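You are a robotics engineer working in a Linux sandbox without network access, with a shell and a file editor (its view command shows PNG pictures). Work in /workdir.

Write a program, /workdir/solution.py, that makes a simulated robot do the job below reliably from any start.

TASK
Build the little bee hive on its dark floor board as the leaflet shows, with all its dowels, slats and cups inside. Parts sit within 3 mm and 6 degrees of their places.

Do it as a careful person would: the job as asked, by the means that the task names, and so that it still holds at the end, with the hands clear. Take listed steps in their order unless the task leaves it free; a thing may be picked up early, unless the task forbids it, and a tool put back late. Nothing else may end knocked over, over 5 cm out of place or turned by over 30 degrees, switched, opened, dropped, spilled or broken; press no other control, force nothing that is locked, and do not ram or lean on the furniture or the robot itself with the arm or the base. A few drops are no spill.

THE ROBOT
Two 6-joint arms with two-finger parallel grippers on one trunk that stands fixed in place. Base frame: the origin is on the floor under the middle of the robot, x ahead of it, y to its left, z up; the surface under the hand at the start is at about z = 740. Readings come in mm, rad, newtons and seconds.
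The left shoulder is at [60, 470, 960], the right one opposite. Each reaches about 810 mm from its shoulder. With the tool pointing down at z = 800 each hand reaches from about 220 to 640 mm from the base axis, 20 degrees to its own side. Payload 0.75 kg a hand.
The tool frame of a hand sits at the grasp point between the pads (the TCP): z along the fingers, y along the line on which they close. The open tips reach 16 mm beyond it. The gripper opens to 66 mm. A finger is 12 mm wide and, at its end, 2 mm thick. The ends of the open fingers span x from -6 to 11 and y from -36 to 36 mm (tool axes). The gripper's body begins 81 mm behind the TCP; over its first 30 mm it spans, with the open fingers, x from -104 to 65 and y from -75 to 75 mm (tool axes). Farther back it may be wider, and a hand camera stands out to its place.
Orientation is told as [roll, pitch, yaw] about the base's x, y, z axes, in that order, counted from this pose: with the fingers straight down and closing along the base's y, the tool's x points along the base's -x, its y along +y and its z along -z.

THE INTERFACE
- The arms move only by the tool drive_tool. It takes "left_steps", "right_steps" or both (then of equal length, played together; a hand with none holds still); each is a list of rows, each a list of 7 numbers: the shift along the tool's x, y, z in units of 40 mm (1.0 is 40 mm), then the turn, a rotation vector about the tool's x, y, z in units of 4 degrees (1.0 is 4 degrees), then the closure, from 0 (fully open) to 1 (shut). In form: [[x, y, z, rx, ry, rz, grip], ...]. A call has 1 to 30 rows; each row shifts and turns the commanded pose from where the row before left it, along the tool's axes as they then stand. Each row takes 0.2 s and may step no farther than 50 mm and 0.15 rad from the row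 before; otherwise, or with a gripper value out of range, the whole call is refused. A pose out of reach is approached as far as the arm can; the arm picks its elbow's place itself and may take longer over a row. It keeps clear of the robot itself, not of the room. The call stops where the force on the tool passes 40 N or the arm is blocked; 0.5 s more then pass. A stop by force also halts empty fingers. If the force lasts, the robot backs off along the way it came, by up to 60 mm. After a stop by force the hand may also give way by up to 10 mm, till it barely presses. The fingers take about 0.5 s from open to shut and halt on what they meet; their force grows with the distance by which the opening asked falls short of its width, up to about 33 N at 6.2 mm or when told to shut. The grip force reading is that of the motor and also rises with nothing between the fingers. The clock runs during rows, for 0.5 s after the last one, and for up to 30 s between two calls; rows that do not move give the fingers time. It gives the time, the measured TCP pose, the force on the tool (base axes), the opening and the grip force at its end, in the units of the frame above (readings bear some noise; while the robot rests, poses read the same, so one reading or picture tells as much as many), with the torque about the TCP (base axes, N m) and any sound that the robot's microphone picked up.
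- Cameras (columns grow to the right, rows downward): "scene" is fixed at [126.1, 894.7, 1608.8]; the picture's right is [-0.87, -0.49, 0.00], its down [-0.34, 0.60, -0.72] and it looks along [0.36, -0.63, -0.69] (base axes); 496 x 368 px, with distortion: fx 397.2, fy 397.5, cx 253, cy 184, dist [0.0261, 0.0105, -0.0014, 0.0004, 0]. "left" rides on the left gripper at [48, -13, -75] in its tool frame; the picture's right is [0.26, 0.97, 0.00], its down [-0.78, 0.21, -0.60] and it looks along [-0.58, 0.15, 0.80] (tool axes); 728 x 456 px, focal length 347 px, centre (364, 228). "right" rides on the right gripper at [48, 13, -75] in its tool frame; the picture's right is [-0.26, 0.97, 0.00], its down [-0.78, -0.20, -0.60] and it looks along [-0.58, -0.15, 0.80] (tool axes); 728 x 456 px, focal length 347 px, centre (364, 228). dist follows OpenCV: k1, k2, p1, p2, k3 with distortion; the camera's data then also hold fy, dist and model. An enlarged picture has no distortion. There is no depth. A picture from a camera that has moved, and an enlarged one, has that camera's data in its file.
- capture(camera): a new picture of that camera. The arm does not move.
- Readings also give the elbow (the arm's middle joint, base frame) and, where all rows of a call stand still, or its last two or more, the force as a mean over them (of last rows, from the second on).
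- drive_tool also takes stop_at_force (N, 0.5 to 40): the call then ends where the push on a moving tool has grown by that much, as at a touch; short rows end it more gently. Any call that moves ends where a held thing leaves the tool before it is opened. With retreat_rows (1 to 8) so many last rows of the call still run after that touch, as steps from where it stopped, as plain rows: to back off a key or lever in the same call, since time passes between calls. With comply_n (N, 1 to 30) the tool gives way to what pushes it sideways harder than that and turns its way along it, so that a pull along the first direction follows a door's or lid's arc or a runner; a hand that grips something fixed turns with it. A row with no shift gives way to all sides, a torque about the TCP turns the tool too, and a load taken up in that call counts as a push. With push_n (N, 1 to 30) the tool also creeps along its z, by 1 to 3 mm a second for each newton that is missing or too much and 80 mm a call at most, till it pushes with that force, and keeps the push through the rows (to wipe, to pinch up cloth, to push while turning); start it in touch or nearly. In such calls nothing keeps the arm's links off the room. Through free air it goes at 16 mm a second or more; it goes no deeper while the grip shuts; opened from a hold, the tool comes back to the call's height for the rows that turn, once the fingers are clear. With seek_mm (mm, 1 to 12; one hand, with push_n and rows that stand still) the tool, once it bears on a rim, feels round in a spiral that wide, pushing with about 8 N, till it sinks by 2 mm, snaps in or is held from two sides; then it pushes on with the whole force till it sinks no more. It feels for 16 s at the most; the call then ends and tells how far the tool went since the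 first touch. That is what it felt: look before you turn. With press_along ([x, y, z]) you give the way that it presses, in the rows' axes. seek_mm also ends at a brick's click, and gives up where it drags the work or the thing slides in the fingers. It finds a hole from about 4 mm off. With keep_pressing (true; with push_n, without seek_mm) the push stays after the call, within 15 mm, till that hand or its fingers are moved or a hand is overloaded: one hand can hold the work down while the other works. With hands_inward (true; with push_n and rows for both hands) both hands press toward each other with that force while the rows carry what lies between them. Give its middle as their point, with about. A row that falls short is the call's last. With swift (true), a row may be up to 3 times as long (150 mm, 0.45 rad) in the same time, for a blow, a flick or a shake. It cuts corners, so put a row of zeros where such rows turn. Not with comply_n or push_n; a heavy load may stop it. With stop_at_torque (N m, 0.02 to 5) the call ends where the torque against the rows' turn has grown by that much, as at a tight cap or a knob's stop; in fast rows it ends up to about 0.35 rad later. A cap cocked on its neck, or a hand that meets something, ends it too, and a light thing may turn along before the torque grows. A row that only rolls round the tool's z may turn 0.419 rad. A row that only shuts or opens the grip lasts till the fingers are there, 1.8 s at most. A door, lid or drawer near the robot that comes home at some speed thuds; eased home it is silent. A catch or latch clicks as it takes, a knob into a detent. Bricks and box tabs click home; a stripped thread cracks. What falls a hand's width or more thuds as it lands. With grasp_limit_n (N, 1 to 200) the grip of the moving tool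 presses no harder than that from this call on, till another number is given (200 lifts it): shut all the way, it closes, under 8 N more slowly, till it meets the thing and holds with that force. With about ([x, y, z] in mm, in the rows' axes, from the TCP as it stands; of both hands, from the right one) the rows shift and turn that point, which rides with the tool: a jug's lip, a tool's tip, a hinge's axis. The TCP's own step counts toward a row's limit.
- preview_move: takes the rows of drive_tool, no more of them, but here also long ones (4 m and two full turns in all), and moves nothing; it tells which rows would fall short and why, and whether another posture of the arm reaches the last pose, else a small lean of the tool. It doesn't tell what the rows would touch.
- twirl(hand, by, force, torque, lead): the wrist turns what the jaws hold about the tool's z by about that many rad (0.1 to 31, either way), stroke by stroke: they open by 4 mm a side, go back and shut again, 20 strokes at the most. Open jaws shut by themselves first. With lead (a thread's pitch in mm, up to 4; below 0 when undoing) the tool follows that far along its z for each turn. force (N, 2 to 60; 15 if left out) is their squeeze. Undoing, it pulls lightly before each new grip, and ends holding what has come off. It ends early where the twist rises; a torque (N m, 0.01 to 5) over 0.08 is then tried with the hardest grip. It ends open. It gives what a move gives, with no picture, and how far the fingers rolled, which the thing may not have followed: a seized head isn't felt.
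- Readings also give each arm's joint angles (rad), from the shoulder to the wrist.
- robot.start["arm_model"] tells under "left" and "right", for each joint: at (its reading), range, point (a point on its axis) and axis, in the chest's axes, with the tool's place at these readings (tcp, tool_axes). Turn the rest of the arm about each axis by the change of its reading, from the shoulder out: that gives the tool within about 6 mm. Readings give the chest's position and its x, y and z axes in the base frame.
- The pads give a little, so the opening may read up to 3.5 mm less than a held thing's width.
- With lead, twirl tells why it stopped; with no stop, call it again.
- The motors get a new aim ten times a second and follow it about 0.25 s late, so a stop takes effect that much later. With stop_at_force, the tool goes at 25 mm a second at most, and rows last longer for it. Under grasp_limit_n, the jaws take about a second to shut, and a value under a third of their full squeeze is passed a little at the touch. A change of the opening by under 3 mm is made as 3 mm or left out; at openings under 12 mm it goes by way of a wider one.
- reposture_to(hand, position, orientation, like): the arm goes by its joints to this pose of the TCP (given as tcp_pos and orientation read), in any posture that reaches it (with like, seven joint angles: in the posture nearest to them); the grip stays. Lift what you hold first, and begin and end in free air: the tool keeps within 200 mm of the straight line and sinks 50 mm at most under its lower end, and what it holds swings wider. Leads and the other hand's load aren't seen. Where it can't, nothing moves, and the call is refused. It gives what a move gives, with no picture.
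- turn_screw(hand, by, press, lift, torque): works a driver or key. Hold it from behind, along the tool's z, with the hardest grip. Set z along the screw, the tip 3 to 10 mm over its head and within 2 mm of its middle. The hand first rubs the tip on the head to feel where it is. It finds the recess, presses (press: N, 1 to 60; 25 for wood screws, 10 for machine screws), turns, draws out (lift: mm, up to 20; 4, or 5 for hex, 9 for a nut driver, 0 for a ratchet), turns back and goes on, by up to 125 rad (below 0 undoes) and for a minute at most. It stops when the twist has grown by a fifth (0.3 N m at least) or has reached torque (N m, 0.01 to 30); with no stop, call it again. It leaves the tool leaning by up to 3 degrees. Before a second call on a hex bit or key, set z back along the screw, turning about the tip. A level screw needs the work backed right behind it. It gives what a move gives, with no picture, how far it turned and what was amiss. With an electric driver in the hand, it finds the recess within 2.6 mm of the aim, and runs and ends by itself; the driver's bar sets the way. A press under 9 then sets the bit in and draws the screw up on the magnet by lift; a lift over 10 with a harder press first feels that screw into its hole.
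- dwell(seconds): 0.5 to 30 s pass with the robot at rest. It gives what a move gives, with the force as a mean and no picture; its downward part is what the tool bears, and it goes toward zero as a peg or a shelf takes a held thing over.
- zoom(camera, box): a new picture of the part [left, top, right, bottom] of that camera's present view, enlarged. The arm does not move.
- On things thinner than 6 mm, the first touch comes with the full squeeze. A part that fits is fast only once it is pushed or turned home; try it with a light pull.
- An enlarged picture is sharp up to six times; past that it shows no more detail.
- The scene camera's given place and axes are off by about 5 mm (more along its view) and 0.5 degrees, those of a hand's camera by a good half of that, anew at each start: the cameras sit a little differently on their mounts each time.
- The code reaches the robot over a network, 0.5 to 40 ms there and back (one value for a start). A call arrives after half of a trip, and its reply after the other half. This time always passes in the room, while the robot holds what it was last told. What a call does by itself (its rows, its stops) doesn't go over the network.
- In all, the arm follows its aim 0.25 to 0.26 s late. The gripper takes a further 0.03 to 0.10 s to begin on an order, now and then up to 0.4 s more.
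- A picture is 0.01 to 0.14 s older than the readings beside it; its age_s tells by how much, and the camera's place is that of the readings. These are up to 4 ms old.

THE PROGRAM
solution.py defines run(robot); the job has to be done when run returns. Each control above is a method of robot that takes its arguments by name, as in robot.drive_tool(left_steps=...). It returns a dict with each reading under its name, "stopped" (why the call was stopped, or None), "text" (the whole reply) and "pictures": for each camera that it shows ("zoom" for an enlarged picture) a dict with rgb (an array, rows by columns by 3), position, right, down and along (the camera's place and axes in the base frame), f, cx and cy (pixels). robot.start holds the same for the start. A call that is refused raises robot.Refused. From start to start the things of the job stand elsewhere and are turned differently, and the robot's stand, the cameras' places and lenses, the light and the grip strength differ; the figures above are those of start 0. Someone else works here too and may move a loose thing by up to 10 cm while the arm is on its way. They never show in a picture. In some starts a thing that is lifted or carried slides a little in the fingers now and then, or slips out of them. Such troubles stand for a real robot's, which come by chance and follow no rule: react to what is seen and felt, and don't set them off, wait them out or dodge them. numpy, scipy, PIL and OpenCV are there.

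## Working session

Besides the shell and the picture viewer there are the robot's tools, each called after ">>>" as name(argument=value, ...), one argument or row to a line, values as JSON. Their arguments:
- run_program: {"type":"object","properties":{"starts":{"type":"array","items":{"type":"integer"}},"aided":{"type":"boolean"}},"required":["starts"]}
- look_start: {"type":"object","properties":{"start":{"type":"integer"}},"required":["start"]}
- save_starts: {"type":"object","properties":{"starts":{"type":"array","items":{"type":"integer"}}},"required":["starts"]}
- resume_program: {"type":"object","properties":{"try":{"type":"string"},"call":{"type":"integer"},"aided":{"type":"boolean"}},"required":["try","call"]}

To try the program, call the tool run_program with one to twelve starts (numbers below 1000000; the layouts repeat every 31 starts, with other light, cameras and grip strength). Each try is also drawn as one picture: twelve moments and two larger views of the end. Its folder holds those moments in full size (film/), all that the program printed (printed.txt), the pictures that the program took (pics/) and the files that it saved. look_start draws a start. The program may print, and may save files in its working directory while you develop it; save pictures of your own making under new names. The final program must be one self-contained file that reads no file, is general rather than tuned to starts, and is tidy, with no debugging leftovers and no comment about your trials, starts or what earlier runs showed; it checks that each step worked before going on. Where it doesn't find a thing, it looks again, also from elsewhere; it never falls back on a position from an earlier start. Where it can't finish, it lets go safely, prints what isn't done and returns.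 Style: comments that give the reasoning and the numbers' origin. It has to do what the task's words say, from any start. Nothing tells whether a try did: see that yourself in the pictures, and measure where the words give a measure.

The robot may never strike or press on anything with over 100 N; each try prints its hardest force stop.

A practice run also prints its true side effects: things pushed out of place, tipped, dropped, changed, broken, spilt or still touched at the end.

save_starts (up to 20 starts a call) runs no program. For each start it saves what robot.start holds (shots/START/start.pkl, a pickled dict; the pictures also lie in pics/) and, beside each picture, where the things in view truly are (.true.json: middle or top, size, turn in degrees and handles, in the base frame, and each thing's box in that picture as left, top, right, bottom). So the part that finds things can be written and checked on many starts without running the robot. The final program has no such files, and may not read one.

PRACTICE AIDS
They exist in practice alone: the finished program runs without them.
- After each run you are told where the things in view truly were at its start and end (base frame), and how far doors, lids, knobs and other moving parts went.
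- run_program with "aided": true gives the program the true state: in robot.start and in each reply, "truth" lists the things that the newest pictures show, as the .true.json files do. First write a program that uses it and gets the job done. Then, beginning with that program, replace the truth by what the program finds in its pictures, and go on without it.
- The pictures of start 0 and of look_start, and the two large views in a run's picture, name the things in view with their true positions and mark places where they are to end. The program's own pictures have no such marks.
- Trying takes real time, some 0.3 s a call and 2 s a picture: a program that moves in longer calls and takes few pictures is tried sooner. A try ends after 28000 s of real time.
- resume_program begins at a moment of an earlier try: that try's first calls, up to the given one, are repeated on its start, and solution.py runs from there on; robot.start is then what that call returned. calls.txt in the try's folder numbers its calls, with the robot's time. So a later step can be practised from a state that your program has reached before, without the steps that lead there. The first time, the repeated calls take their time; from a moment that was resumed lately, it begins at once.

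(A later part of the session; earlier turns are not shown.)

>>> run_program(
  starts=[346,347,348,349,350,351,352,353,354,355,356,357],
  aided=true,
)

```text
start 346: the program ran to its end; ended at 510 s after 320 calls; force stops 2, the hardest at 48 N; side effects: none; picture: runs/048_start346/film.png
truly, at the start (base frame, mm): nest box middle [544.0, 314.0, 770.0], turned -84.0 degrees; brood box middle [482.0, 540.0, 765.0], turned 97.0 degrees; honey box middle [582.0, -154.0, 762.0], turned -63.0 degrees; hive lid middle [575.0, -394.0, 759.0], turned 41.0 degrees; hive dowel middle [296.0, 250.0, 755.0], turned -111.0 degrees; hive dowel middle [357.0, 153.0, 755.0], turned -26.0 degrees; hive dowel middle [322.0, 92.0, 755.0], turned -106.0 degrees; hive dowel middle [466.0, 200.0, 755.0], turned -75.0 degrees; hive dowel middle [302.0, 136.0, 755.0], turned -135.0 degrees; entrance plate middle [324.0, 415.0, 765.0], turned -90.0 degrees; bamboo slat middle [357.0, -94.0, 756.0], turned -65.0 degrees; bamboo slat middle [374.0, -131.0, 756.0], turned -65.0 degrees; bamboo slat middle [392.0, -169.0, 756.0], turned -65.0 degrees; feeder cup middle [423.0, -294.0, 753.0], turned -117.0 degrees; feeder cup middle [348.0, -259.0, 753.0], turned -90.0 degrees; vent bung middle [370.0, 394.0, 754.0], turned 178.0 degrees
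truly, at the end (base frame, mm): nest box middle [504.0, 63.0, 800.0], turned -89.0 degrees; brood box middle [482.0, 540.0, 765.0], turned 97.0 degrees; honey box middle [582.0, -154.0, 762.0], turned -63.0 degrees; hive lid middle [575.0, -394.0, 759.0], turned 41.0 degrees; entrance plate middle [418.0, 61.0, 799.0], turned -89.0 degrees; bamboo slat middle [356.0, -96.0, 756.0], turned -64.0 degrees; bamboo slat middle [374.0, -132.0, 756.0], turned -65.0 degrees; bamboo slat middle [392.0, -169.0, 756.0], turned -65.0 degrees; feeder cup middle [423.0, -294.0, 753.0], turned -117.0 degrees; feeder cup middle [348.0, -259.0, 753.0], turned -90.0 degrees; vent bung middle [370.0, 394.0, 754.0], turned 178.0 degrees
Stopped, as no hand can bring the slat to its place.  Not done: slat on the nest, slat on the nest, slat on the nest, dowel on the nest, squaring up the stack.

start 347: the program ran to its end; ended at 1156 s after 599 calls; force stops 0; side effects: hive dowel1 is still touched; picture: runs/048_start347/film.png
truly, at the start (base frame, mm): nest box middle [574.0, 438.0, 770.0], turned 100.0 degrees; brood box middle [566.0, 711.0, 765.0], turned -49.0 degrees; honey box middle [558.0, 7.0, 762.0], turned -95.0 degrees; hive lid middle [563.0, -224.0, 759.0], turned -59.0 degrees; hive dowel middle [438.0, 454.0, 755.0], turned -31.0 degrees; hive dowel middle [325.0, 301.0, 755.0], turned -85.0 degrees; hive dowel middle [394.0, 586.0, 755.0], turned 121.0 degrees; hive dowel middle [271.0, 384.0, 755.0], turned 116.0 degrees; hive dowel middle [353.0, 225.0, 755.0], turned -129.0 degrees; hive dowel middle [281.0, 159.0, 755.0], turned 144.0 degrees; entrance plate middle [552.0, 566.0, 765.0], turned 160.0 degrees; bamboo slat middle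 [365.0, 39.0, 756.0], turned -114.0 degrees; bamboo slat middle [348.0, 1.0, 756.0], turned -114.0 degrees; bamboo slat middle [331.0, -37.0, 756.0], turned -114.0 degrees; feeder cup middle [344.0, 147.0, 753.0], turned -50.0 degrees; feeder cup middle [398.0, -243.0, 753.0], turned -93.0 degrees
truly, at the end (base frame, mm): nest box middle [574.0, 438.0, 770.0], turned 100.0 degrees; brood box middle [566.0, 711.0, 765.0], turned -49.0 degrees; honey box middle [558.0, 7.0, 762.0], turned -95.0 degrees; hive lid middle [563.0, -224.0, 759.0], turned -59.0 degrees; hive dowel middle [456.0, 291.0, 784.0], turned -52.0 degrees; hive dowel middle [402.0, 273.0, 785.0], turned -98.0 degrees; hive dowel middle [394.0, 586.0, 755.0], turned 121.0 degrees; hive dowel middle [271.0, 384.0, 755.0], turned 116.0 degrees; hive dowel middle [281.0, 159.0, 755.0], turned 144.0 degrees; entrance plate middle [552.0, 566.0, 765.0], turned 160.0 degrees; bamboo slat middle [380.0, 45.0, 744.0], turned -64.0 degrees; bamboo slat middle [355.0, -91.0, 751.0], turned 170.0 degrees; bamboo slat middle [334.0, -89.0, 744.0], turned -145.0 degrees; feeder cup middle [344.0, 147.0, 753.0], turned -50.0 degrees; feeder cup middle [398.0, -243.0, 753.0], turned -93.0 degrees; vent bung middle [307.0, 252.0, 754.0], turned 28.0 degrees
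Stopped, as too many calls.  Not done: dowel on the floor, nest on the floor, plate on the nest, slat on the nest, slat on the nest, slat on the nest, dowel on the nest, squaring up the stack.
Not done: clearing the hands away, as too many calls.

start 348: the program ran to its end; ended at 1075 s after 671 calls; force stops 0; side effects: none; picture: runs/048_start348/film.png
truly, at the start (base frame, mm): nest box middle [635.0, 286.0, 770.0], turned 168.0 degrees; brood box middle [519.0, 529.0, 765.0], turned -149.0 degrees; honey box middle [593.0, -166.0, 762.0], turned -6.0 degrees; hive lid middle [567.0, -438.0, 759.0], turned 68.0 degrees; hive dowel middle [351.0, 323.0, 755.0], turned 85.0 degrees; hive dowel middle [345.0, 385.0, 755.0], turned -141.0 degrees; hive dowel middle [322.0, 526.0, 755.0], turned -135.0 degrees; hive dowel middle [408.0, 152.0, 755.0], turned 142.0 degrees; hive dowel middle [391.0, 53.0, 755.0], turned -105.0 degrees; hive dowel middle [503.0, 244.0, 755.0], turned 158.0 degrees; entrance plate middle [338.0, 68.0, 765.0], turned 53.0 degrees; bamboo slat middle [405.0, -79.0, 756.0], turned -90.0 degrees; bamboo slat middle [405.0, -120.0, 756.0], turned -90.0 degrees; bamboo slat middle [405.0, -162.0, 756.0], turned -90.0 degrees; feeder cup middle [420.0, -324.0, 753.0], turned 59.0 degrees; feeder cup middle [421.0, -261.0, 753.0], turned 94.0 degrees
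truly, at the end (base frame, mm): nest box middle [544.0, 71.0, 800.0], turned -90.0 degrees; brood box middle [519.0, 529.0, 765.0], turned -149.0 degrees; honey box middle [593.0, -166.0, 762.0], turned -6.0 degrees; hive lid middle [567.0, -438.0, 759.0], turned 68.0 degrees; hive dowel middle [351.0, 323.0, 755.0], turned 85.0 degrees; hive dowel middle [345.0, 385.0, 755.0], turned -141.0 degrees; hive dowel middle [322.0, 526.0, 755.0], turned -135.0 degrees; hive dowel middle [373.0, 534.0, 755.0], turned 63.0 degrees; feeder cup middle [420.0, -324.0, 753.0], turned 59.0 degrees; feeder cup middle [421.0, -261.0, 753.0], turned 94.0 degrees
Stopped, as no slat can be found.  Not done: slat on the nest, dowel on the nest, squaring up the stack.

start 349: the program ran to its end; ended at 1354 s after 733 calls; force stops 0; side effects: none; picture: runs/048_start349/film.png
truly, at the start (base frame, mm): nest box middle [570.0, 463.0, 770.0], turned 132.0 degrees; brood box middle [527.0, 741.0, 765.0], turned -100.0 degrees; honey box middle [577.0, -2.0, 762.0], turned 69.0 degrees; hive lid middle [637.0, -242.0, 759.0], turned -37.0 degrees; hive dowel middle [283.0, 612.0, 755.0], turned -109.0 degrees; hive dowel middle [619.0, 610.0, 755.0], turned 80.0 degrees; hive dowel middle [303.0, 418.0, 755.0], turned -173.0 degrees; hive dowel middle [354.0, 193.0, 755.0], turned 178.0 degrees; hive dowel middle [326.0, 311.0, 755.0], turned -166.0 degrees; hive dowel middle [302.0, 564.0, 755.0], turned 9.0 degrees; entrance plate middle [341.0, 245.0, 765.0], turned 97.0 degrees; bamboo slat middle [362.0, 42.0, 756.0], turned -87.0 degrees; bamboo slat middle [364.0, 1.0, 756.0], turned -87.0 degrees; bamboo slat middle [366.0, -41.0, 756.0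], turned -87.0 degrees; feeder cup middle [287.0, -102.0, 753.0], turned -150.0 degrees; feeder cup middle [444.0, -182.0, 753.0], turned 43.0 degrees
truly, at the end (base frame, mm): nest box middle [494.0, 221.0, 800.0], turned -90.0 degrees; brood box middle [527.0, 741.0, 765.0], turned -100.0 degrees; honey box middle [577.0, -2.0, 762.0], turned 69.0 degrees; hive lid middle [637.0, -242.0, 759.0], turned -37.0 degrees; hive dowel middle [283.0, 612.0, 755.0], turned -109.0 degrees; hive dowel middle [303.0, 418.0, 755.0], turned -173.0 degrees; hive dowel middle [302.0, 564.0, 755.0], turned 9.0 degrees; entrance plate middle [408.0, 220.0, 799.0], turned -90.0 degrees; bamboo slat middle [500.0, 257.0, 825.0], turned -90.0 degrees; bamboo slat middle [450.0, -135.0, 746.0], turned -102.0 degrees; bamboo slat middle [458.0, -161.0, 755.0], turned -43.0 degrees; feeder cup middle [494.0, -294.0, 754.0], turned 130.0 degrees; vent bung middle [358.0, 629.0, 754.0], turned 163.0 degrees; slat rest middle [526.0, -138.0, 757.0], turned -13.0 degrees; dowel block middle [365.0, 425.0, 749.0], turned -90.0 degrees; wax cake middle [840.0, -310.0, 755.0], turned -90.0 degrees
Stopped, as too many calls.  Not done: slat on the nest, slat on the nest, dowel on the nest, squaring up the stack.
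Not done: clearing the hands away, as too many calls.

start 350: the program ran to its end; ended at 413 s after 283 calls; force stops 0; side effects: none; picture: runs/048_start350/film.png
truly, at the start (base frame, mm): nest box middle [600.0, 338.0, 770.0], turned -83.0 degrees; brood box middle [530.0, 589.0, 765.0], turned 35.0 degrees; honey box middle [596.0, -128.0, 762.0], turned -88.0 degrees; hive lid middle [584.0, -365.0, 759.0], turned 30.0 degrees; hive dowel middle [453.0, 439.0, 755.0], turned 34.0 degrees; hive dowel middle [301.0, 267.0, 755.0], turned 83.0 degrees; hive dowel middle [276.0, 384.0, 755.0], turned -75.0 degrees; hive dowel middle [301.0, 234.0, 755.0], turned -140.0 degrees; hive dowel middle [641.0, 104.0, 755.0], turned -52.0 degrees; hive dowel middle [288.0, 52.0, 755.0], turned -98.0 degrees; entrance plate middle [283.0, 106.0, 765.0], turned 127.0 degrees; bamboo slat middle [326.0, -34.0, 756.0], turned -90.0 degrees; bamboo slat middle [327.0, -75.0, 756.0], turned -90.0 degrees; bamboo slat middle [327.0, -117.0, 756.0], turned -90.0 degrees; feeder cup middle [310.0, -175.0, 753.0], turned 71.0 degrees; feeder cup middle [345.0, -274.0, 753.0], turned -81.0 degrees
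truly, at the end (base frame, mm): nest box middle [495.0, 121.0, 800.0], turned -90.0 degrees; brood box middle [530.0, 589.0, 765.0], turned 35.0 degrees; honey box middle [596.0, -128.0, 762.0], turned -88.0 degrees; hive lid middle [584.0, -365.0, 759.0], turned 30.0 degrees; hive dowel middle [276.0, 384.0, 755.0], turned -75.0 degrees; entrance plate middle [409.0, 122.0, 799.0], turned -90.0 degrees; bamboo slat middle [510.0, -26.0, 744.0], turned 121.0 degrees; bamboo slat middle [327.0, -117.0, 756.0], turned -90.0 degrees; feeder cup middle [345.0, -274.0, 753.0], turned -81.0 degrees
Stopped, as no hand can bring the slat to its place.  Not done: slat on the nest, slat on the nest, slat on the nest, dowel on the nest, squaring up the stack.

start 351: the program ran to its end; ended at 973 s after 682 calls; force stops 0; side effects: hive nest is still touched; picture: runs/048_start351/film.png
truly, at the start (base frame, mm): nest box middle [686.0, 355.0, 770.0], turned 87.0 degrees; brood box middle [603.0, 601.0, 765.0], turned -170.0 degrees; honey box middle [701.0, -116.0, 762.0], turned 3.0 degrees; hive lid middle [627.0, -368.0, 759.0], turned -124.0 degrees; hive dowel middle [393.0, 477.0, 755.0], turned 79.0 degrees; hive dowel middle [447.0, 525.0, 755.0], turned 70.0 degrees; hive dowel middle [547.0, 255.0, 755.0], turned 14.0 degrees; hive dowel middle [383.0, 391.0, 755.0], turned 72.0 degrees; hive dowel middle [556.0, 315.0, 755.0], turned 163.0 degrees; hive dowel middle [422.0, 112.0, 755.0], turned -137.0 degrees; entrance plate middle [532.0, 437.0, 765.0], turned -117.0 degrees; bamboo slat middle [504.0, -41.0, 756.0], turned -74.0 degrees; bamboo slat middle [515.0, -80.0, 756.0], turned -74.0 degrees; bamboo slat middle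 [527.0, -120.0, 756.0], turned -74.0 degrees; feeder cup middle [478.0, -239.0, 753.0], turned 98.0 degrees; feeder cup middle [404.0, -191.0, 753.0], turned -161.0 degrees
truly, at the end (base frame, mm): nest box middle [596.0, 120.0, 806.0], turned -89.0 degrees; brood box middle [603.0, 601.0, 765.0], turned -170.0 degrees; honey box middle [701.0, -116.0, 762.0], turned 3.0 degrees; hive lid middle [627.0, -368.0, 759.0], turned -124.0 degrees; hive dowel middle [447.0, 525.0, 755.0], turned 70.0 degrees; hive dowel middle [383.0, 391.0, 755.0], turned 72.0 degrees; hive dowel middle [556.0, 315.0, 755.0], turned 163.0 degrees; entrance plate middle [532.0, 437.0, 765.0], turned -117.0 degrees; bamboo slat middle [504.0, -41.0, 756.0], turned -74.0 degrees; bamboo slat middle [515.0, -80.0, 756.0], turned -74.0 degrees; bamboo slat middle [527.0, -120.0, 756.0], turned -74.0 degrees; feeder cup middle [478.0, -239.0, 753.0], turned 98.0 degrees; feeder cup middle [404.0, -191.0, 753.0], turned -161.0 degrees; vent bung middle [482.0, 468.0, 754.0], turned 160.0 degrees; hive floor middle [592.0, 120.0, 755.0], turned -90.0 degrees; slat rest middle [515.0, -80.0, 746.0], turned -74.0 degrees
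Stopped, as too many calls.  Not done: nest on the floor, plate on the nest, slat on the nest, slat on the nest, slat on the nest, dowel on the nest, squaring up the stack.
Not done: clearing the hands away, as too many calls.

start 352: the program ran to its end; ended at 872 s after 610 calls; force stops 0; side effects: none; picture: runs/048_start352/film.png
truly, at the start (base frame, mm): nest box middle [579.0, 261.0, 770.0], turned -173.0 degrees; brood box middle [555.0, 483.0, 765.0], turned 169.0 degrees; honey box middle [578.0, -190.0, 762.0], turned 99.0 degrees; hive lid middle [618.0, -478.0, 759.0], turned 124.0 degrees; hive dowel middle [396.0, 396.0, 755.0], turned -25.0 degrees; hive dowel middle [391.0, 342.0, 755.0], turned 172.0 degrees; hive dowel middle [274.0, 406.0, 755.0], turned 80.0 degrees; hive dowel middle [428.0, 372.0, 755.0], turned -14.0 degrees; hive dowel middle [437.0, 212.0, 755.0], turned -141.0 degrees; hive dowel middle [324.0, 75.0, 755.0], turned -142.0 degrees; entrance plate middle [393.0, 444.0, 765.0], turned 1.0 degrees; bamboo slat middle [367.0, -148.0, 756.0], turned -84.0 degrees; bamboo slat middle [372.0, -189.0, 756.0], turned -84.0 degrees; bamboo slat middle [376.0, -230.0, 756.0], turned -84.0 degrees; feeder cup middle [300.0, 23.0, 753.0], turned -96.0 degrees; feeder cup middle [481.0, -316.0, 753.0], turned -120.0 degrees
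truly, at the end (base frame, mm): nest box middle [494.0, 18.0, 800.0], turned -90.0 degrees; brood box middle [555.0, 483.0, 765.0], turned 169.0 degrees; honey box middle [578.0, -190.0, 762.0], turned 99.0 degrees; hive lid middle [618.0, -478.0, 759.0], turned 124.0 degrees; hive dowel middle [396.0, 396.0, 755.0], turned -25.0 degrees; hive dowel middle [274.0, 406.0, 755.0], turned 80.0 degrees; hive dowel middle [442.0, 533.0, 755.0], turned -113.0 degrees; entrance plate middle [407.0, 19.0, 799.0], turned -91.0 degrees; bamboo slat middle [484.0, 20.0, 805.0], turned -90.0 degrees; bamboo slat middle [499.0, 54.0, 825.0], turned 90.0 degrees; bamboo slat middle [498.0, 19.0, 825.0], turned -90.0 degrees; feeder cup middle [300.0, 23.0, 753.0], turned -96.0 degrees; feeder cup middle [481.0, -316.0, 753.0], turned -120.0 degrees; vent bung middle [275.0, 285.0, 754.0], turned -30.0 degrees
Stopped, as no slat can be found.  Not done: slat on the nest, dowel on the nest, squaring up the stack.

start 353: the program ran to its end; ended at 812 s after 512 calls; force stops 0; side effects: none; picture: runs/048_start353/film.png
truly, at the start (base frame, mm): nest box middle [540.0, 350.0, 770.0], turned -69.0 degrees; brood box middle [573.0, 602.0, 765.0], turned -31.0 degrees; honey box middle [560.0, -92.0, 762.0], turned -91.0 degrees; hive lid middle [529.0, -315.0, 759.0], turned -131.0 degrees; hive dowel middle [345.0, 164.0, 755.0], turned 116.0 degrees; hive dowel middle [384.0, 541.0, 755.0], turned 77.0 degrees; hive dowel middle [318.0, 115.0, 755.0], turned -87.0 degrees; hive dowel middle [273.0, 416.0, 755.0], turned 162.0 degrees; hive dowel middle [341.0, 448.0, 755.0], turned 26.0 degrees; hive dowel middle [268.0, 310.0, 755.0],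 turned 166.0 degrees; entrance plate middle [394.0, 497.0, 765.0], turned 165.0 degrees; bamboo slat middle [352.0, -47.0, 756.0], turned -67.0 degrees; bamboo slat middle [368.0, -85.0, 756.0], turned -67.0 degrees; bamboo slat middle [384.0, -123.0, 756.0], turned -67.0 degrees; feeder cup middle [288.0, -261.0, 753.0], turned -77.0 degrees; feeder cup middle [342.0, -222.0, 753.0], turned 14.0 degrees
truly, at the end (base frame, mm): nest box middle [494.0, 120.0, 800.0], turned -90.0 degrees; brood box middle [573.0, 602.0, 765.0], turned -31.0 degrees; honey box middle [560.0, -92.0, 762.0], turned -91.0 degrees; hive lid middle [529.0, -315.0, 759.0], turned -131.0 degrees; hive dowel middle [454.0, 50.0, 831.0], turned 88.0 degrees; hive dowel middle [273.0, 416.0, 755.0], turned 162.0 degrees; entrance plate middle [408.0, 121.0, 799.0], turned -90.0 degrees; bamboo slat middle [498.0, 156.0, 825.0], turned 90.0 degrees; bamboo slat middle [498.0, 120.0, 825.0], turned 90.0 degrees; bamboo slat middle [499.0, 84.0, 825.0], turned -90.0 degrees; feeder cup middle [288.0, -261.0, 753.0], turned -77.0 degrees; feeder cup middle [342.0, -222.0, 753.0], turned 14.0 degrees; vent bung middle [396.0, 604.0, 754.0], turned 35.0 degrees
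The hive is built.

start 354: the program ran to its end; ended at 2397 s after 1407 calls; force stops 2, the hardest at 44 N; side effects: hive dowel5 on the floor; picture: runs/048_start354/film.png
truly, at the start (base frame, mm): nest box middle [598.0, 238.0, 770.0], turned -87.0 degrees; brood box middle [498.0, 522.0, 765.0], turned 111.0 degrees; honey box middle [561.0, -207.0, 762.0], turned 77.0 degrees; hive lid middle [509.0, -464.0, 759.0], turned -135.0 degrees; hive dowel middle [342.0, 90.0, 755.0], turned 15.0 degrees; hive dowel middle [300.0, 66.0, 755.0], turned -102.0 degrees; hive dowel middle [357.0, 440.0, 755.0], turned -9.0 degrees; hive dowel middle [338.0, 395.0, 755.0], turned -101.0 degrees; hive dowel middle [358.0, -65.0, 755.0], turned 39.0 degrees; hive dowel middle [431.0, 373.0, 755.0], turned 85.0 degrees; bamboo slat middle [350.0, -130.0, 756.0], turned -94.0 degrees; bamboo slat middle [347.0, -171.0, 756.0], turned -94.0 degrees; bamboo slat middle [345.0, -213.0, 756.0], turned -94.0 degrees; feeder cup middle [283.0, -370.0, 753.0], turned 89.0 degrees; feeder cup middle [345.0, 38.0, 753.0], turned -128.0 degrees; vent bung middle [439.0, 334.0, 754.0], turned -85.0 degrees
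truly, at the end (base frame, mm): nest box middle [499.0, 45.0, 800.0], turned -96.0 degrees; brood box middle [521.0, 442.0, 765.0], turned 113.0 degrees; honey box middle [562.0, -207.0, 762.0], turned 76.0 degrees; hive lid middle [509.0, -464.0, 759.0], turned -135.0 degrees; hive dowel middle [300.0, 66.0, 755.0], turned -102.0 degrees; hive dowel middle [357.0, 440.0, 755.0], turned -9.0 degrees; hive dowel middle [338.0, 395.0, 755.0], turned -101.0 degrees; entrance plate middle [413.0, 54.0, 799.0], turned -96.0 degrees; bamboo slat middle [504.0, 44.0, 825.0], turned 84.0 degrees; bamboo slat middle [507.0, 80.0, 825.0], turned 84.0 degrees; bamboo slat middle [332.0, -43.0, 759.0], turned 55.0 degrees; feeder cup middle [283.0, -370.0, 753.0], turned 89.0 degrees; feeder cup middle [345.0, 38.0, 753.0], turned -128.0 degrees; vent bung middle [439.0, 334.0, 754.0], turned -85.0 degrees
Stopped, as too many calls.  Not done: slat on the nest, dowel on the nest, squaring up the stack.
Not done: clearing the hands away, as too many calls.

start 355: the program ran to its end; ended at 891 s after 617 calls; force stops 0; side effects: none; picture: runs/048_start355/film.png
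truly, at the start (base frame, mm): nest box middle [612.0, 330.0, 770.0], turned -91.0 degrees; brood box middle [515.0, 593.0, 765.0], turned -66.0 degrees; honey box middle [676.0, -154.0, 762.0], turned -75.0 degrees; hive lid middle [552.0, -460.0, 759.0], turned -80.0 degrees; hive dowel middle [328.0, 76.0, 755.0], turned -25.0 degrees; hive dowel middle [569.0, 226.0, 755.0], turned -4.0 degrees; hive dowel middle [432.0, 431.0, 755.0], turned -55.0 degrees; hive dowel middle [507.0, 215.0, 755.0], turned 64.0 degrees; hive dowel middle [315.0, 447.0, 755.0], turned 170.0 degrees; hive dowel middle [417.0, 29.0, 755.0], turned 142.0 degrees; entrance plate middle [332.0, 320.0, 765.0], turned 47.0 degrees; bamboo slat middle [490.0, -134.0, 756.0], turned -104.0 degrees; bamboo slat middle [480.0, -174.0, 756.0], turned -104.0 degrees; bamboo slat middle [470.0, -214.0, 756.0], turned -104.0 degrees; feeder cup middle [330.0, -322.0, 753.0], turned 135.0 degrees; feeder cup middle [355.0, -267.0, 753.0], turned 0.0 degrees
truly, at the end (base frame, mm): nest box middle [544.0, 72.0, 800.0], turned -90.0 degrees; brood box middle [515.0, 593.0, 765.0], turned -66.0 degrees; honey box middle [676.0, -154.0, 762.0], turned -75.0 degrees; hive lid middle [552.0, -460.0, 759.0], turned -80.0 degrees; hive dowel middle [315.0, 447.0, 755.0], turned 170.0 degrees; hive dowel middle [417.0, 29.0, 755.0], turned 142.0 degrees; entrance plate middle [458.0, 72.0, 799.0], turned -90.0 degrees; bamboo slat middle [519.0, 3.0, 834.0], turned -90.0 degrees; bamboo slat middle [548.0, 72.0, 825.0], turned -90.0 degrees; bamboo slat middle [549.0, 108.0, 825.0], turned -90.0 degrees; feeder cup middle [330.0, -322.0, 753.0], turned 135.0 degrees; feeder cup middle [355.0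, -267.0, 753.0], turned 0.0 degrees
Stopped, as no slat can be found.  Not done: slat on the nest, dowel on the nest, squaring up the stack.

start 356: the program ran to its end; ended at 825 s after 580 calls; force stops 0; side effects: none; picture: runs/048_start356/film.png
truly, at the start (base frame, mm): nest box middle [572.0, 182.0, 770.0], turned 8.0 degrees; brood box middle [607.0, 425.0, 765.0], turned 171.0 degrees; honey box middle [607.0, -310.0, 762.0], turned -9.0 degrees; hive lid middle [587.0, -525.0, 759.0], turned 93.0 degrees; hive dowel middle [353.0, 278.0, 755.0], turned 68.0 degrees; hive dowel middle [342.0, 161.0, 755.0], turned -24.0 degrees; hive dowel middle [325.0, 47.0, 755.0], turned -57.0 degrees; hive dowel middle [364.0, -75.0, 755.0], turned -106.0 degrees; hive dowel middle [319.0, 365.0, 755.0], turned 156.0 degrees; hive dowel middle [354.0, 367.0, 755.0], turned -145.0 degrees; entrance plate middle [383.0, 36.0, 765.0], turned 171.0 degrees; bamboo slat middle [408.0, -233.0, 756.0], turned -85.0 degrees; bamboo slat middle [411.0, -274.0, 756.0], turned -85.0 degrees; bamboo slat middle [415.0, -315.0, 756.0], turned -85.0 degrees; feeder cup middle [446.0, -463.0, 753.0], turned 53.0 degrees; feeder cup middle [378.0, -485.0, 753.0], turned -99.0 degrees
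truly, at the end (base frame, mm): nest box middle [543.0, -32.0, 800.0], turned -90.0 degrees; brood box middle [607.0, 425.0, 765.0], turned 171.0 degrees; honey box middle [607.0, -310.0, 762.0], turned -9.0 degrees; hive lid middle [587.0, -525.0, 759.0], turned 93.0 degrees; hive dowel middle [364.0, -75.0, 755.0], turned -106.0 degrees; hive dowel middle [443.0, 397.0, 755.0], turned 40.0 degrees; entrance plate middle [457.0, -32.0, 799.0], turned -90.0 degrees; bamboo slat middle [532.0, -41.0, 804.0], turned 141.0 degrees; bamboo slat middle [549.0, 4.0, 825.0], turned -90.0 degrees; bamboo slat middle [548.0, -32.0, 825.0], turned -90.0 degrees; feeder cup middle [446.0, -463.0, 753.0], turned 53.0 degrees; feeder cup middle [378.0, -485.0, 753.0], turned -99.0 degrees; vent bung middle [354.0, 324.0, 754.0], turned 72.0 degrees
Stopped, as no slat can be found.  Not done: slat on the nest, dowel on the nest, squaring up the stack.

start 357: the program ran to its end; ended at 1447 s after 816 calls; force stops 0; side effects: hive rest tipped; hive slat1 on the floor; picture: runs/048_start357/film.png
truly, at the start (base frame, mm): nest box middle [565.0, 316.0, 770.0], turned -1.0 degrees; brood box middle [579.0, 543.0, 765.0], turned 93.0 degrees; honey box middle [663.0, -145.0, 762.0], turned -8.0 degrees; hive lid middle [609.0, -380.0, 759.0], turned 126.0 degrees; hive dowel middle [315.0, 484.0, 755.0], turned 152.0 degrees; hive dowel middle [327.0, 343.0, 755.0], turned -17.0 degrees; hive dowel middle [385.0, 133.0, 755.0], turned -13.0 degrees; hive dowel middle [342.0, 256.0, 755.0], turned -38.0 degrees; hive dowel middle [489.0, -57.0, 755.0], turned 126.0 degrees; hive dowel middle [309.0, 282.0, 755.0], turned 62.0 degrees; entrance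 plate middle [331.0, 200.0, 765.0], turned -147.0 degrees; bamboo slat middle [379.0, -105.0, 756.0], turned -89.0 degrees; bamboo slat middle [380.0, -147.0, 756.0], turned -89.0 degrees; bamboo slat middle [380.0, -188.0, 756.0], turned -89.0 degrees; feeder cup middle [505.0, -141.0, 753.0], turned -170.0 degrees; vent bung middle [451.0, 422.0, 754.0], turned 151.0 degrees
truly, at the end (base frame, mm): nest box middle [545.0, 71.0, 800.0], turned -90.0 degrees; brood box middle [579.0, 543.0, 765.0], turned 93.0 degrees; honey box middle [663.0, -145.0, 762.0], turned -8.0 degrees; hive lid middle [609.0, -380.0, 759.0], turned 126.0 degrees; hive dowel middle [315.0, 484.0, 755.0], turned 152.0 degrees; entrance plate middle [459.0, 72.0, 799.0], turned -90.0 degrees; bamboo slat middle [468.0, -120.0, 744.0], turned 4.0 degrees; bamboo slat middle [340.0, 4.0, 744.0], turned -164.0 degrees; feeder cup middle [450.0, -161.0, 753.0], turned -167.0 degrees; feeder cup middle [457.0, -290.0, 753.0], turned -163.0 degrees; vent bung middle [451.0, 422.0, 754.0], turned 151.0 degrees
Stopped, as too many calls.  Not done: slat on the nest, slat on the nest, slat on the nest, dowel on the nest, squaring up the stack.
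Not done: clearing the hands away, as too many calls.
```

```bash
cd /workdir; for s in 346 347 350 351; do echo == $s; grep "DROPPED\|FOUND\|TROUBLE\|LEG\|REPLY" runs/048_start$s/log.txt | grep -v "let fall" | uniq | sed -n '/DROPPED/,$p' | cut -c1-190 | head -32; done
```

```text
== 346
116 DROPPED dowel row 16 [386.2 159.2 818.7] gap 0.0 [([296.0, 250.0, 755.0], -111.0, 0), ([383.0, 145.0, 745.0], 3.0, 90), ([322.0, 92.0, 755.0], -106.0, 0)]
124 FOUND dowel [ -4.2 -30.2 -18.3 -68.8  -2.5 -64.0] [382.0 129.0 745.9] lean 89.0
130 FOUND dowel [ -1.3  29.2   1.5  -8.5  -1.8 178.2] [380.8 158.2 747.4] lean 89.9
130 LEG dowel left Righting cost 27 lean 90 > 90 tilts [-13.8  -0.0] [380.8 158.2 747.4] [295.9 450.3 745.0]
138    REPLY stopped in row 2 (left hand): the force on the tool passed its limit at 48 N (the readings are from after the stop); the commanded pose is now the measured one left joints allow
138 TROUBLE the left arm was stopped: stopped in row 2 (left hand): the force on the tool passed its limit at 48 N (the readings are from after the stop); the commanded pose is now the measu
139 LEG dowel left Righting cost 30 lean 92 > 90 tilts [-22.4 -10.0] [382.7 129.7 749.2] [298.5 574.9 745.0]
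146    REPLY stopped in row 3 (left hand): the force on the tool passed its limit at 46 N (the readings are from after the stop); the commanded pose is now the measured one left joints allow
146 TROUBLE the left arm was stopped: stopped in row 3 (left hand): the force on the tool passed its limit at 46 N (the readings are from after the stop); the commanded pose is now the measu
147 LEG dowel left Righting cost 26 lean 85 > 90 tilts [-17.2 -20.0] [380.7 159.6 747.0] [296.6 474.0 745.0]
175 FOUND dowel [ -1.9  29.8  -0.0  -0.0  -0.1 179.9] [293.9 504.2 745.0] lean 90.1
175 LEG dowel left Righting cost 7 lean 90 > 0 tilts [-39.9  50.0] [295.9 474.2 745.0] [343.5 156.8 740.0]
200 FOUND dowel [  1.3   0.7   0.1   0.1   0.1 145.5] [344.6 156.4 740.1] lean 0.1
206 FOUND dowel [   0.0    0.1   -0.0    0.0    0.0 -110.5] [287.2 188.1 740.0] lean 0.0
213 FOUND dowel [ 0.2 -0.2  0.2 -0.1  0.1  8.8] [287.4 187.8 740.2] lean 0.2
213 LEG dowel left True tilt 20 [320.3  91.3 740.1] [460.1 130.1 756.6]
238 LEG nest left True tilt 10 [548.7 314.0 739.9] [506.9  61.8 770.0]
263 LEG plate left True tilt 10 [331.1 415.3 740.0] [424.2  59.4 790.7]
291 LEG slat right False tilt 10 [355.3 -94.8 751.9] [319.6  -9.3 740.0]
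304 DROPPED slat row 3 [351.7 -83.6 810.0] gap 0.0 [([356.0, -96.0, 756.0], -64.0, 0), ([374.0, -132.0, 756.0], -65.0, 0), ([392.0, -169.0, 756.0], -65.0, 0)]
312 FOUND slat [  3.5 -12.1  -9.2 -12.1  -5.3 170.0] [355.2 -95.8 750.2] lean 1.0
319 FOUND slat [-30.9  26.5 -14.8 -24.5 -10.8   3.1] [324.3 -69.3 735.4] lean 27.7
319 TROUBLE no hand can bring the slat to its place
== 347
111 DROPPED dowel row 6 [459.5 284.1 819.7] gap 0.0 [([438.0, 454.0, 755.0], -31.0, 0), ([402.0, 273.0, 785.0], -98.0, 0), ([455.0, 150.0, 771.0], -19.0, 0)]
119 FOUND dowel [-15.0 167.7 -27.6   6.9   0.2   1.2] [444.5 451.8 739.7] lean 6.9
126 FOUND dowel [ -28.4 -412.3    0.3   -6.9   -0.3   -0.0] [416.1  39.5 740.0] lean 0.0
132 FOUND dowel [-90.3 370.3   7.7  -1.1 102.3   1.4] [325.8 409.8 747.7] lean 102.3
142 FOUND dowel [   9.2 -339.5   -7.7   -0.9  -99.3    1.2] [335.0  70.3 740.0] lean 4.2
149 FOUND dowel [ 44.6 -36.0  -1.0  13.3  76.8 -13.7] [379.5  34.2 739.0] lean 80.7
155 FOUND dowel [ 22.1 -19.0  17.3   1.5   7.8  -8.8] [401.6  15.3 756.2] lean 88.5
155 LEG dowel left Righting cost 15 lean 88 > 90 tilts [21.5 20.0] [401.6  15.3 756.2] [321.5 -89.4 745.0]
164 TROUBLE the dowel isn't in the hand as it was taken
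177 FOUND dowel [ 10.6 -52.1  -5.1  -1.4   2.3  61.2] [400.9   8.6 739.8] lean 90.4
183 FOUND dowel [-13.7 -19.7   2.6   6.9  -7.9 -79.4] [387.2 -11.1 742.5] lean 81.1
189 FOUND dowel [ 14.6  24.9   6.0   3.7   4.1 -99.5] [401.8  13.8 748.5] lean 85.6
195 FOUND slat [ -16.3   31.9   -3.3   -8.7   10.8 -155.1] [349.7  65.3 748.6] lean 10.0
201 FOUND slat [ 3.1 -9.9 -4.0 -4.9 -1.0  1.9] [352.8  55.4 744.6] lean 7.0
207 FOUND slat [-1.9  3.2 -0.8  1.2 -0.5  2.2] [346.2  -1.1 751.1] lean 1.3
213 FOUND slat [ -1.9   0.1   1.2  -2.6  -5.8 179.9] [344.4  -1.0 752.2] lean 2.8
222 FOUND rest [-0.9  4.1  0.7  1.0 -0.0  2.8] [347.6   0.1 740.7] lean 0.9
222 LEG dowel right Righting cost 16 lean 99 > 90 tilts [ 0.8 10.0] [388.8 -14.7 754.4] [ 453.7 -155.4  745.0]
226 TROUBLE something isn't where it was
232 FOUND slat [ -1.6   8.9   5.9  18.9  57.8 165.7] [350.0  64.4 749.7] lean 40.1
238 FOUND slat [-0.5  1.3 -0.9 44.0  0.8 -3.1] [349.6  65.7 748.8] lean 8.6
238 LEG dowel right Righting cost 14 lean 85 > 90 tilts [ 5.0 10.0] [401.0  12.1 749.8] [ 454.1 -103.5  745.0]
260 FOUND dowel [18.6 -0.6 -0.1  0.0 -0.0 -0.8] [ 468.4 -100.3  744.9] lean 90.0
266 FOUND slat [ 81.0 -14.1   1.6  37.5  23.1 118.5] [410.4 -56.1 753.6] lean 36.1
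273 FOUND slat [  0.6  -1.2  -3.5  51.4   1.4 165.4] [411.1 -57.3 750.1] lean 2.0
279 FOUND slat [ 37.0 -20.4 -15.0  -2.1  -7.8  27.5] [386.4  45.0 734.5] lean 1.3
285 FOUND slat [-2.8 -2.9  5.5 -1.1 -0.7 -0.1] [383.6  42.1 740.0] lean 0.1
291 FOUND slat [ 21.9 -54.9   0.6  -4.2  -1.9 118.5] [368.3 -56.9 752.1] lean 1.8
298 FOUND slat [ 2.6  5.4 -2.2  1.1 -0.7  0.4] [370.9 -51.6 750.0] lean 2.5
371 LEG dowel right Righting cost 12 lean 91 > 90 tilts [ 20.0 -10.0] [ 468.4 -100.5  745.7] [ 401.1 -186.8  745.0]
373 TROUBLE something isn't where it was
379 FOUND dowel [-91.6  -5.4  -0.7   0.1 -46.4 173.1] [ 375.9 -103.9  745.1] lean 90.0
== 350
110 DROPPED dowel row 16 [457.6 191.0 790.2] gap 0.0 [([301.0, 267.0, 755.0], 83.0, 0), ([301.0, 234.0, 755.0], -140.0, 0), ([469.0, 187.0, 775.0], 148.0, 90)]
118 FOUND dowel [ 71.9 159.8 -21.3  86.0 -30.1  40.3] [529.5 350.8 745.9] lean 88.7
124 FOUND dowel [-76.5  88.4  -6.3 -61.3 -69.9  65.7] [453.0 439.3 739.6] lean 2.4
131 FOUND dowel [ 0.4  0.0  0.3 -0.9 -2.4  2.0] [453.4 439.3 739.9] lean 0.2
131 LEG dowel left True tilt 10 [453.4 439.3 739.9] [457.2 190.6 756.7]
164 FOUND dowel [-31.9 -28.8   6.4  70.3 -81.2 -64.6] [421.4 410.6 746.4] lean 99.1
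170 FOUND dowel [-18.6 -31.3  -2.6   9.7  11.8 -84.4] [402.9 379.3 743.8] lean 85.3
170 LEG nest left True tilt 10 [607.2 339.8 740.0] [502.3 120.9 770.0]
197 LEG plate left True tilt 10 [278.8 101.4 740.0] [418.8 120.5 791.1]
225 LEG slat left True tilt 20 [328.8 -34.6 752.0] [503.2 158.0 821.1]
237 DROPPED slat row 7 [472.3 103.5 885.4] gap 0.0 [([414.0, -24.0, 752.0], 121.0, 173)]
254 FOUND slat [ -55.6 -128.6  -61.1  -46.2  -23.5 -144.6] [416.7 -25.1 749.0] lean 11.2
260 FOUND slat [  7.9  17.1  -0.1 -16.6 -11.9   3.6] [424.6  -8.0 748.9] lean 29.0
260 LEG slat left True tilt 35 [424.6  -8.0 748.9] [503.1 158.1 821.1]
267 TROUBLE the slat isn't between the fingers
275 FOUND slat [ 89.9 -16.9  -8.9 -13.5  40.0 174.0] [514.6 -24.9 740.0] lean 0.0
281 FOUND slat [  6.0  -1.4  -5.6   0.1   2.5 179.3] [520.6 -26.3 734.4] lean 1.6
281 TROUBLE no hand can bring the slat to its place
== 351
112 DROPPED dowel row 7 [550.4 188.6 820.8] gap 0.0 [([556.0, 315.0, 755.0], 163.0, 0), ([518.0, 158.0, 785.0], -125.0, 0)]
120 FOUND dowel [  -5.8 -239.9  -26.0  -10.0    4.1 -119.8] [544.6 -51.3 741.2] lean 9.0
126 FOUND dowel [-16.4 -45.5  23.2 -10.5  79.5  17.0] [528.2 -96.9 764.4] lean 88.6
126 LEG dowel right Righting cost 10 lean 91 > 0 tilts [-41.3  50.0] [556.5 -87.0 765.1] [ 487.0 -175.4  740.0]
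131 TROUBLE something isn't where it was
138 FOUND dowel [-75.0 -47.0 -17.2 166.7  60.8   2.2] [ 481.5 -134.0  747.9] lean 90.0
145 FOUND dowel [ -9.3   7.9  -2.4   0.5  -0.1 -95.7] [ 472.2 -126.0  745.5] lean 89.9
151 FOUND dowel [  -9.0  -10.1    8.0   -9.7   28.0 -149.1] [ 463.2 -136.2  753.5] lean 111.4
151 LEG dowel left True tilt 10 [387.4 474.0 740.0] [548.7 186.4 756.7]
181 LEG nest left False tilt 20 [676.1 351.5 739.9] [379.3 630.3 740.0]
196 LEG nest left True tilt 20 [377.6 629.0 740.0] [593.0 115.8 770.0]
206 TROUBLE the nest isn't in the hand as it was taken
207    REPLY stopped in row 1 (left hand): the held thing left the tool; the commanded pose is now the measured one left joints allow a turn about the tool's z of: [5.236, -0.698] | stopped 
207 TROUBLE the left arm was stopped: stopped in row 1 (left hand): the held thing left the tool; the commanded pose is now the measured one
215 FOUND nest [ 0.9 -0.1 -0.0 -0.0 -0.0  1.1] [380.7 629.4 740.0] lean 0.0
215 LEG nest left True tilt 28 [380.7 629.4 740.0] [587.9 110.9 770.0]
272 TROUBLE the nest doesn't go in
286 FOUND nest [ 0.0  0.1  0.2 -0.0  0.0  0.0] [664.5 355.4 739.9] lean 0.1
286 LEG nest left True tilt 10 [664.5 355.4 739.9] [587.7 111.5 770.0]
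345 TROUBLE the nest doesn't go in
357 FOUND nest [0.3 0.1 0.1 0.0 0.0 0.0] [665.3 320.6 740.0] lean 0.1
357 LEG nest left True tilt 28 [665.3 320.6 740.0] [588.1 111.5 770.0]
425 TROUBLE the nest doesn't go in
438 FOUND nest [ 0.0 -0.1  0.0 -0.0  0.0  0.0] [665.3 356.8 740.0] lean 0.1
438 LEG nest left True tilt 28 [665.3 356.8 740.0] [588.3 111.2 770.0]
498 TROUBLE the nest doesn't go in
511 FOUND nest [ 0.1 -0.0  0.0 -0.0  0.0 -0.0] [676.7 356.6 740.0] lean 0.0
511 LEG nest left True tilt 20 [676.7 356.6 740.0] [587.7 111.1 770.0]
572 TROUBLE the nest doesn't go in
585 FOUND nest [ 0.0  0.1  0.0  0.0  0.0 -0.0] [677.2 318.0 740.0] lean 0.1
585 LEG nest left True tilt 28 [677.2 318.0 740.0] [586.3 111.2 770.0]
648 TROUBLE the nest doesn't go in
```

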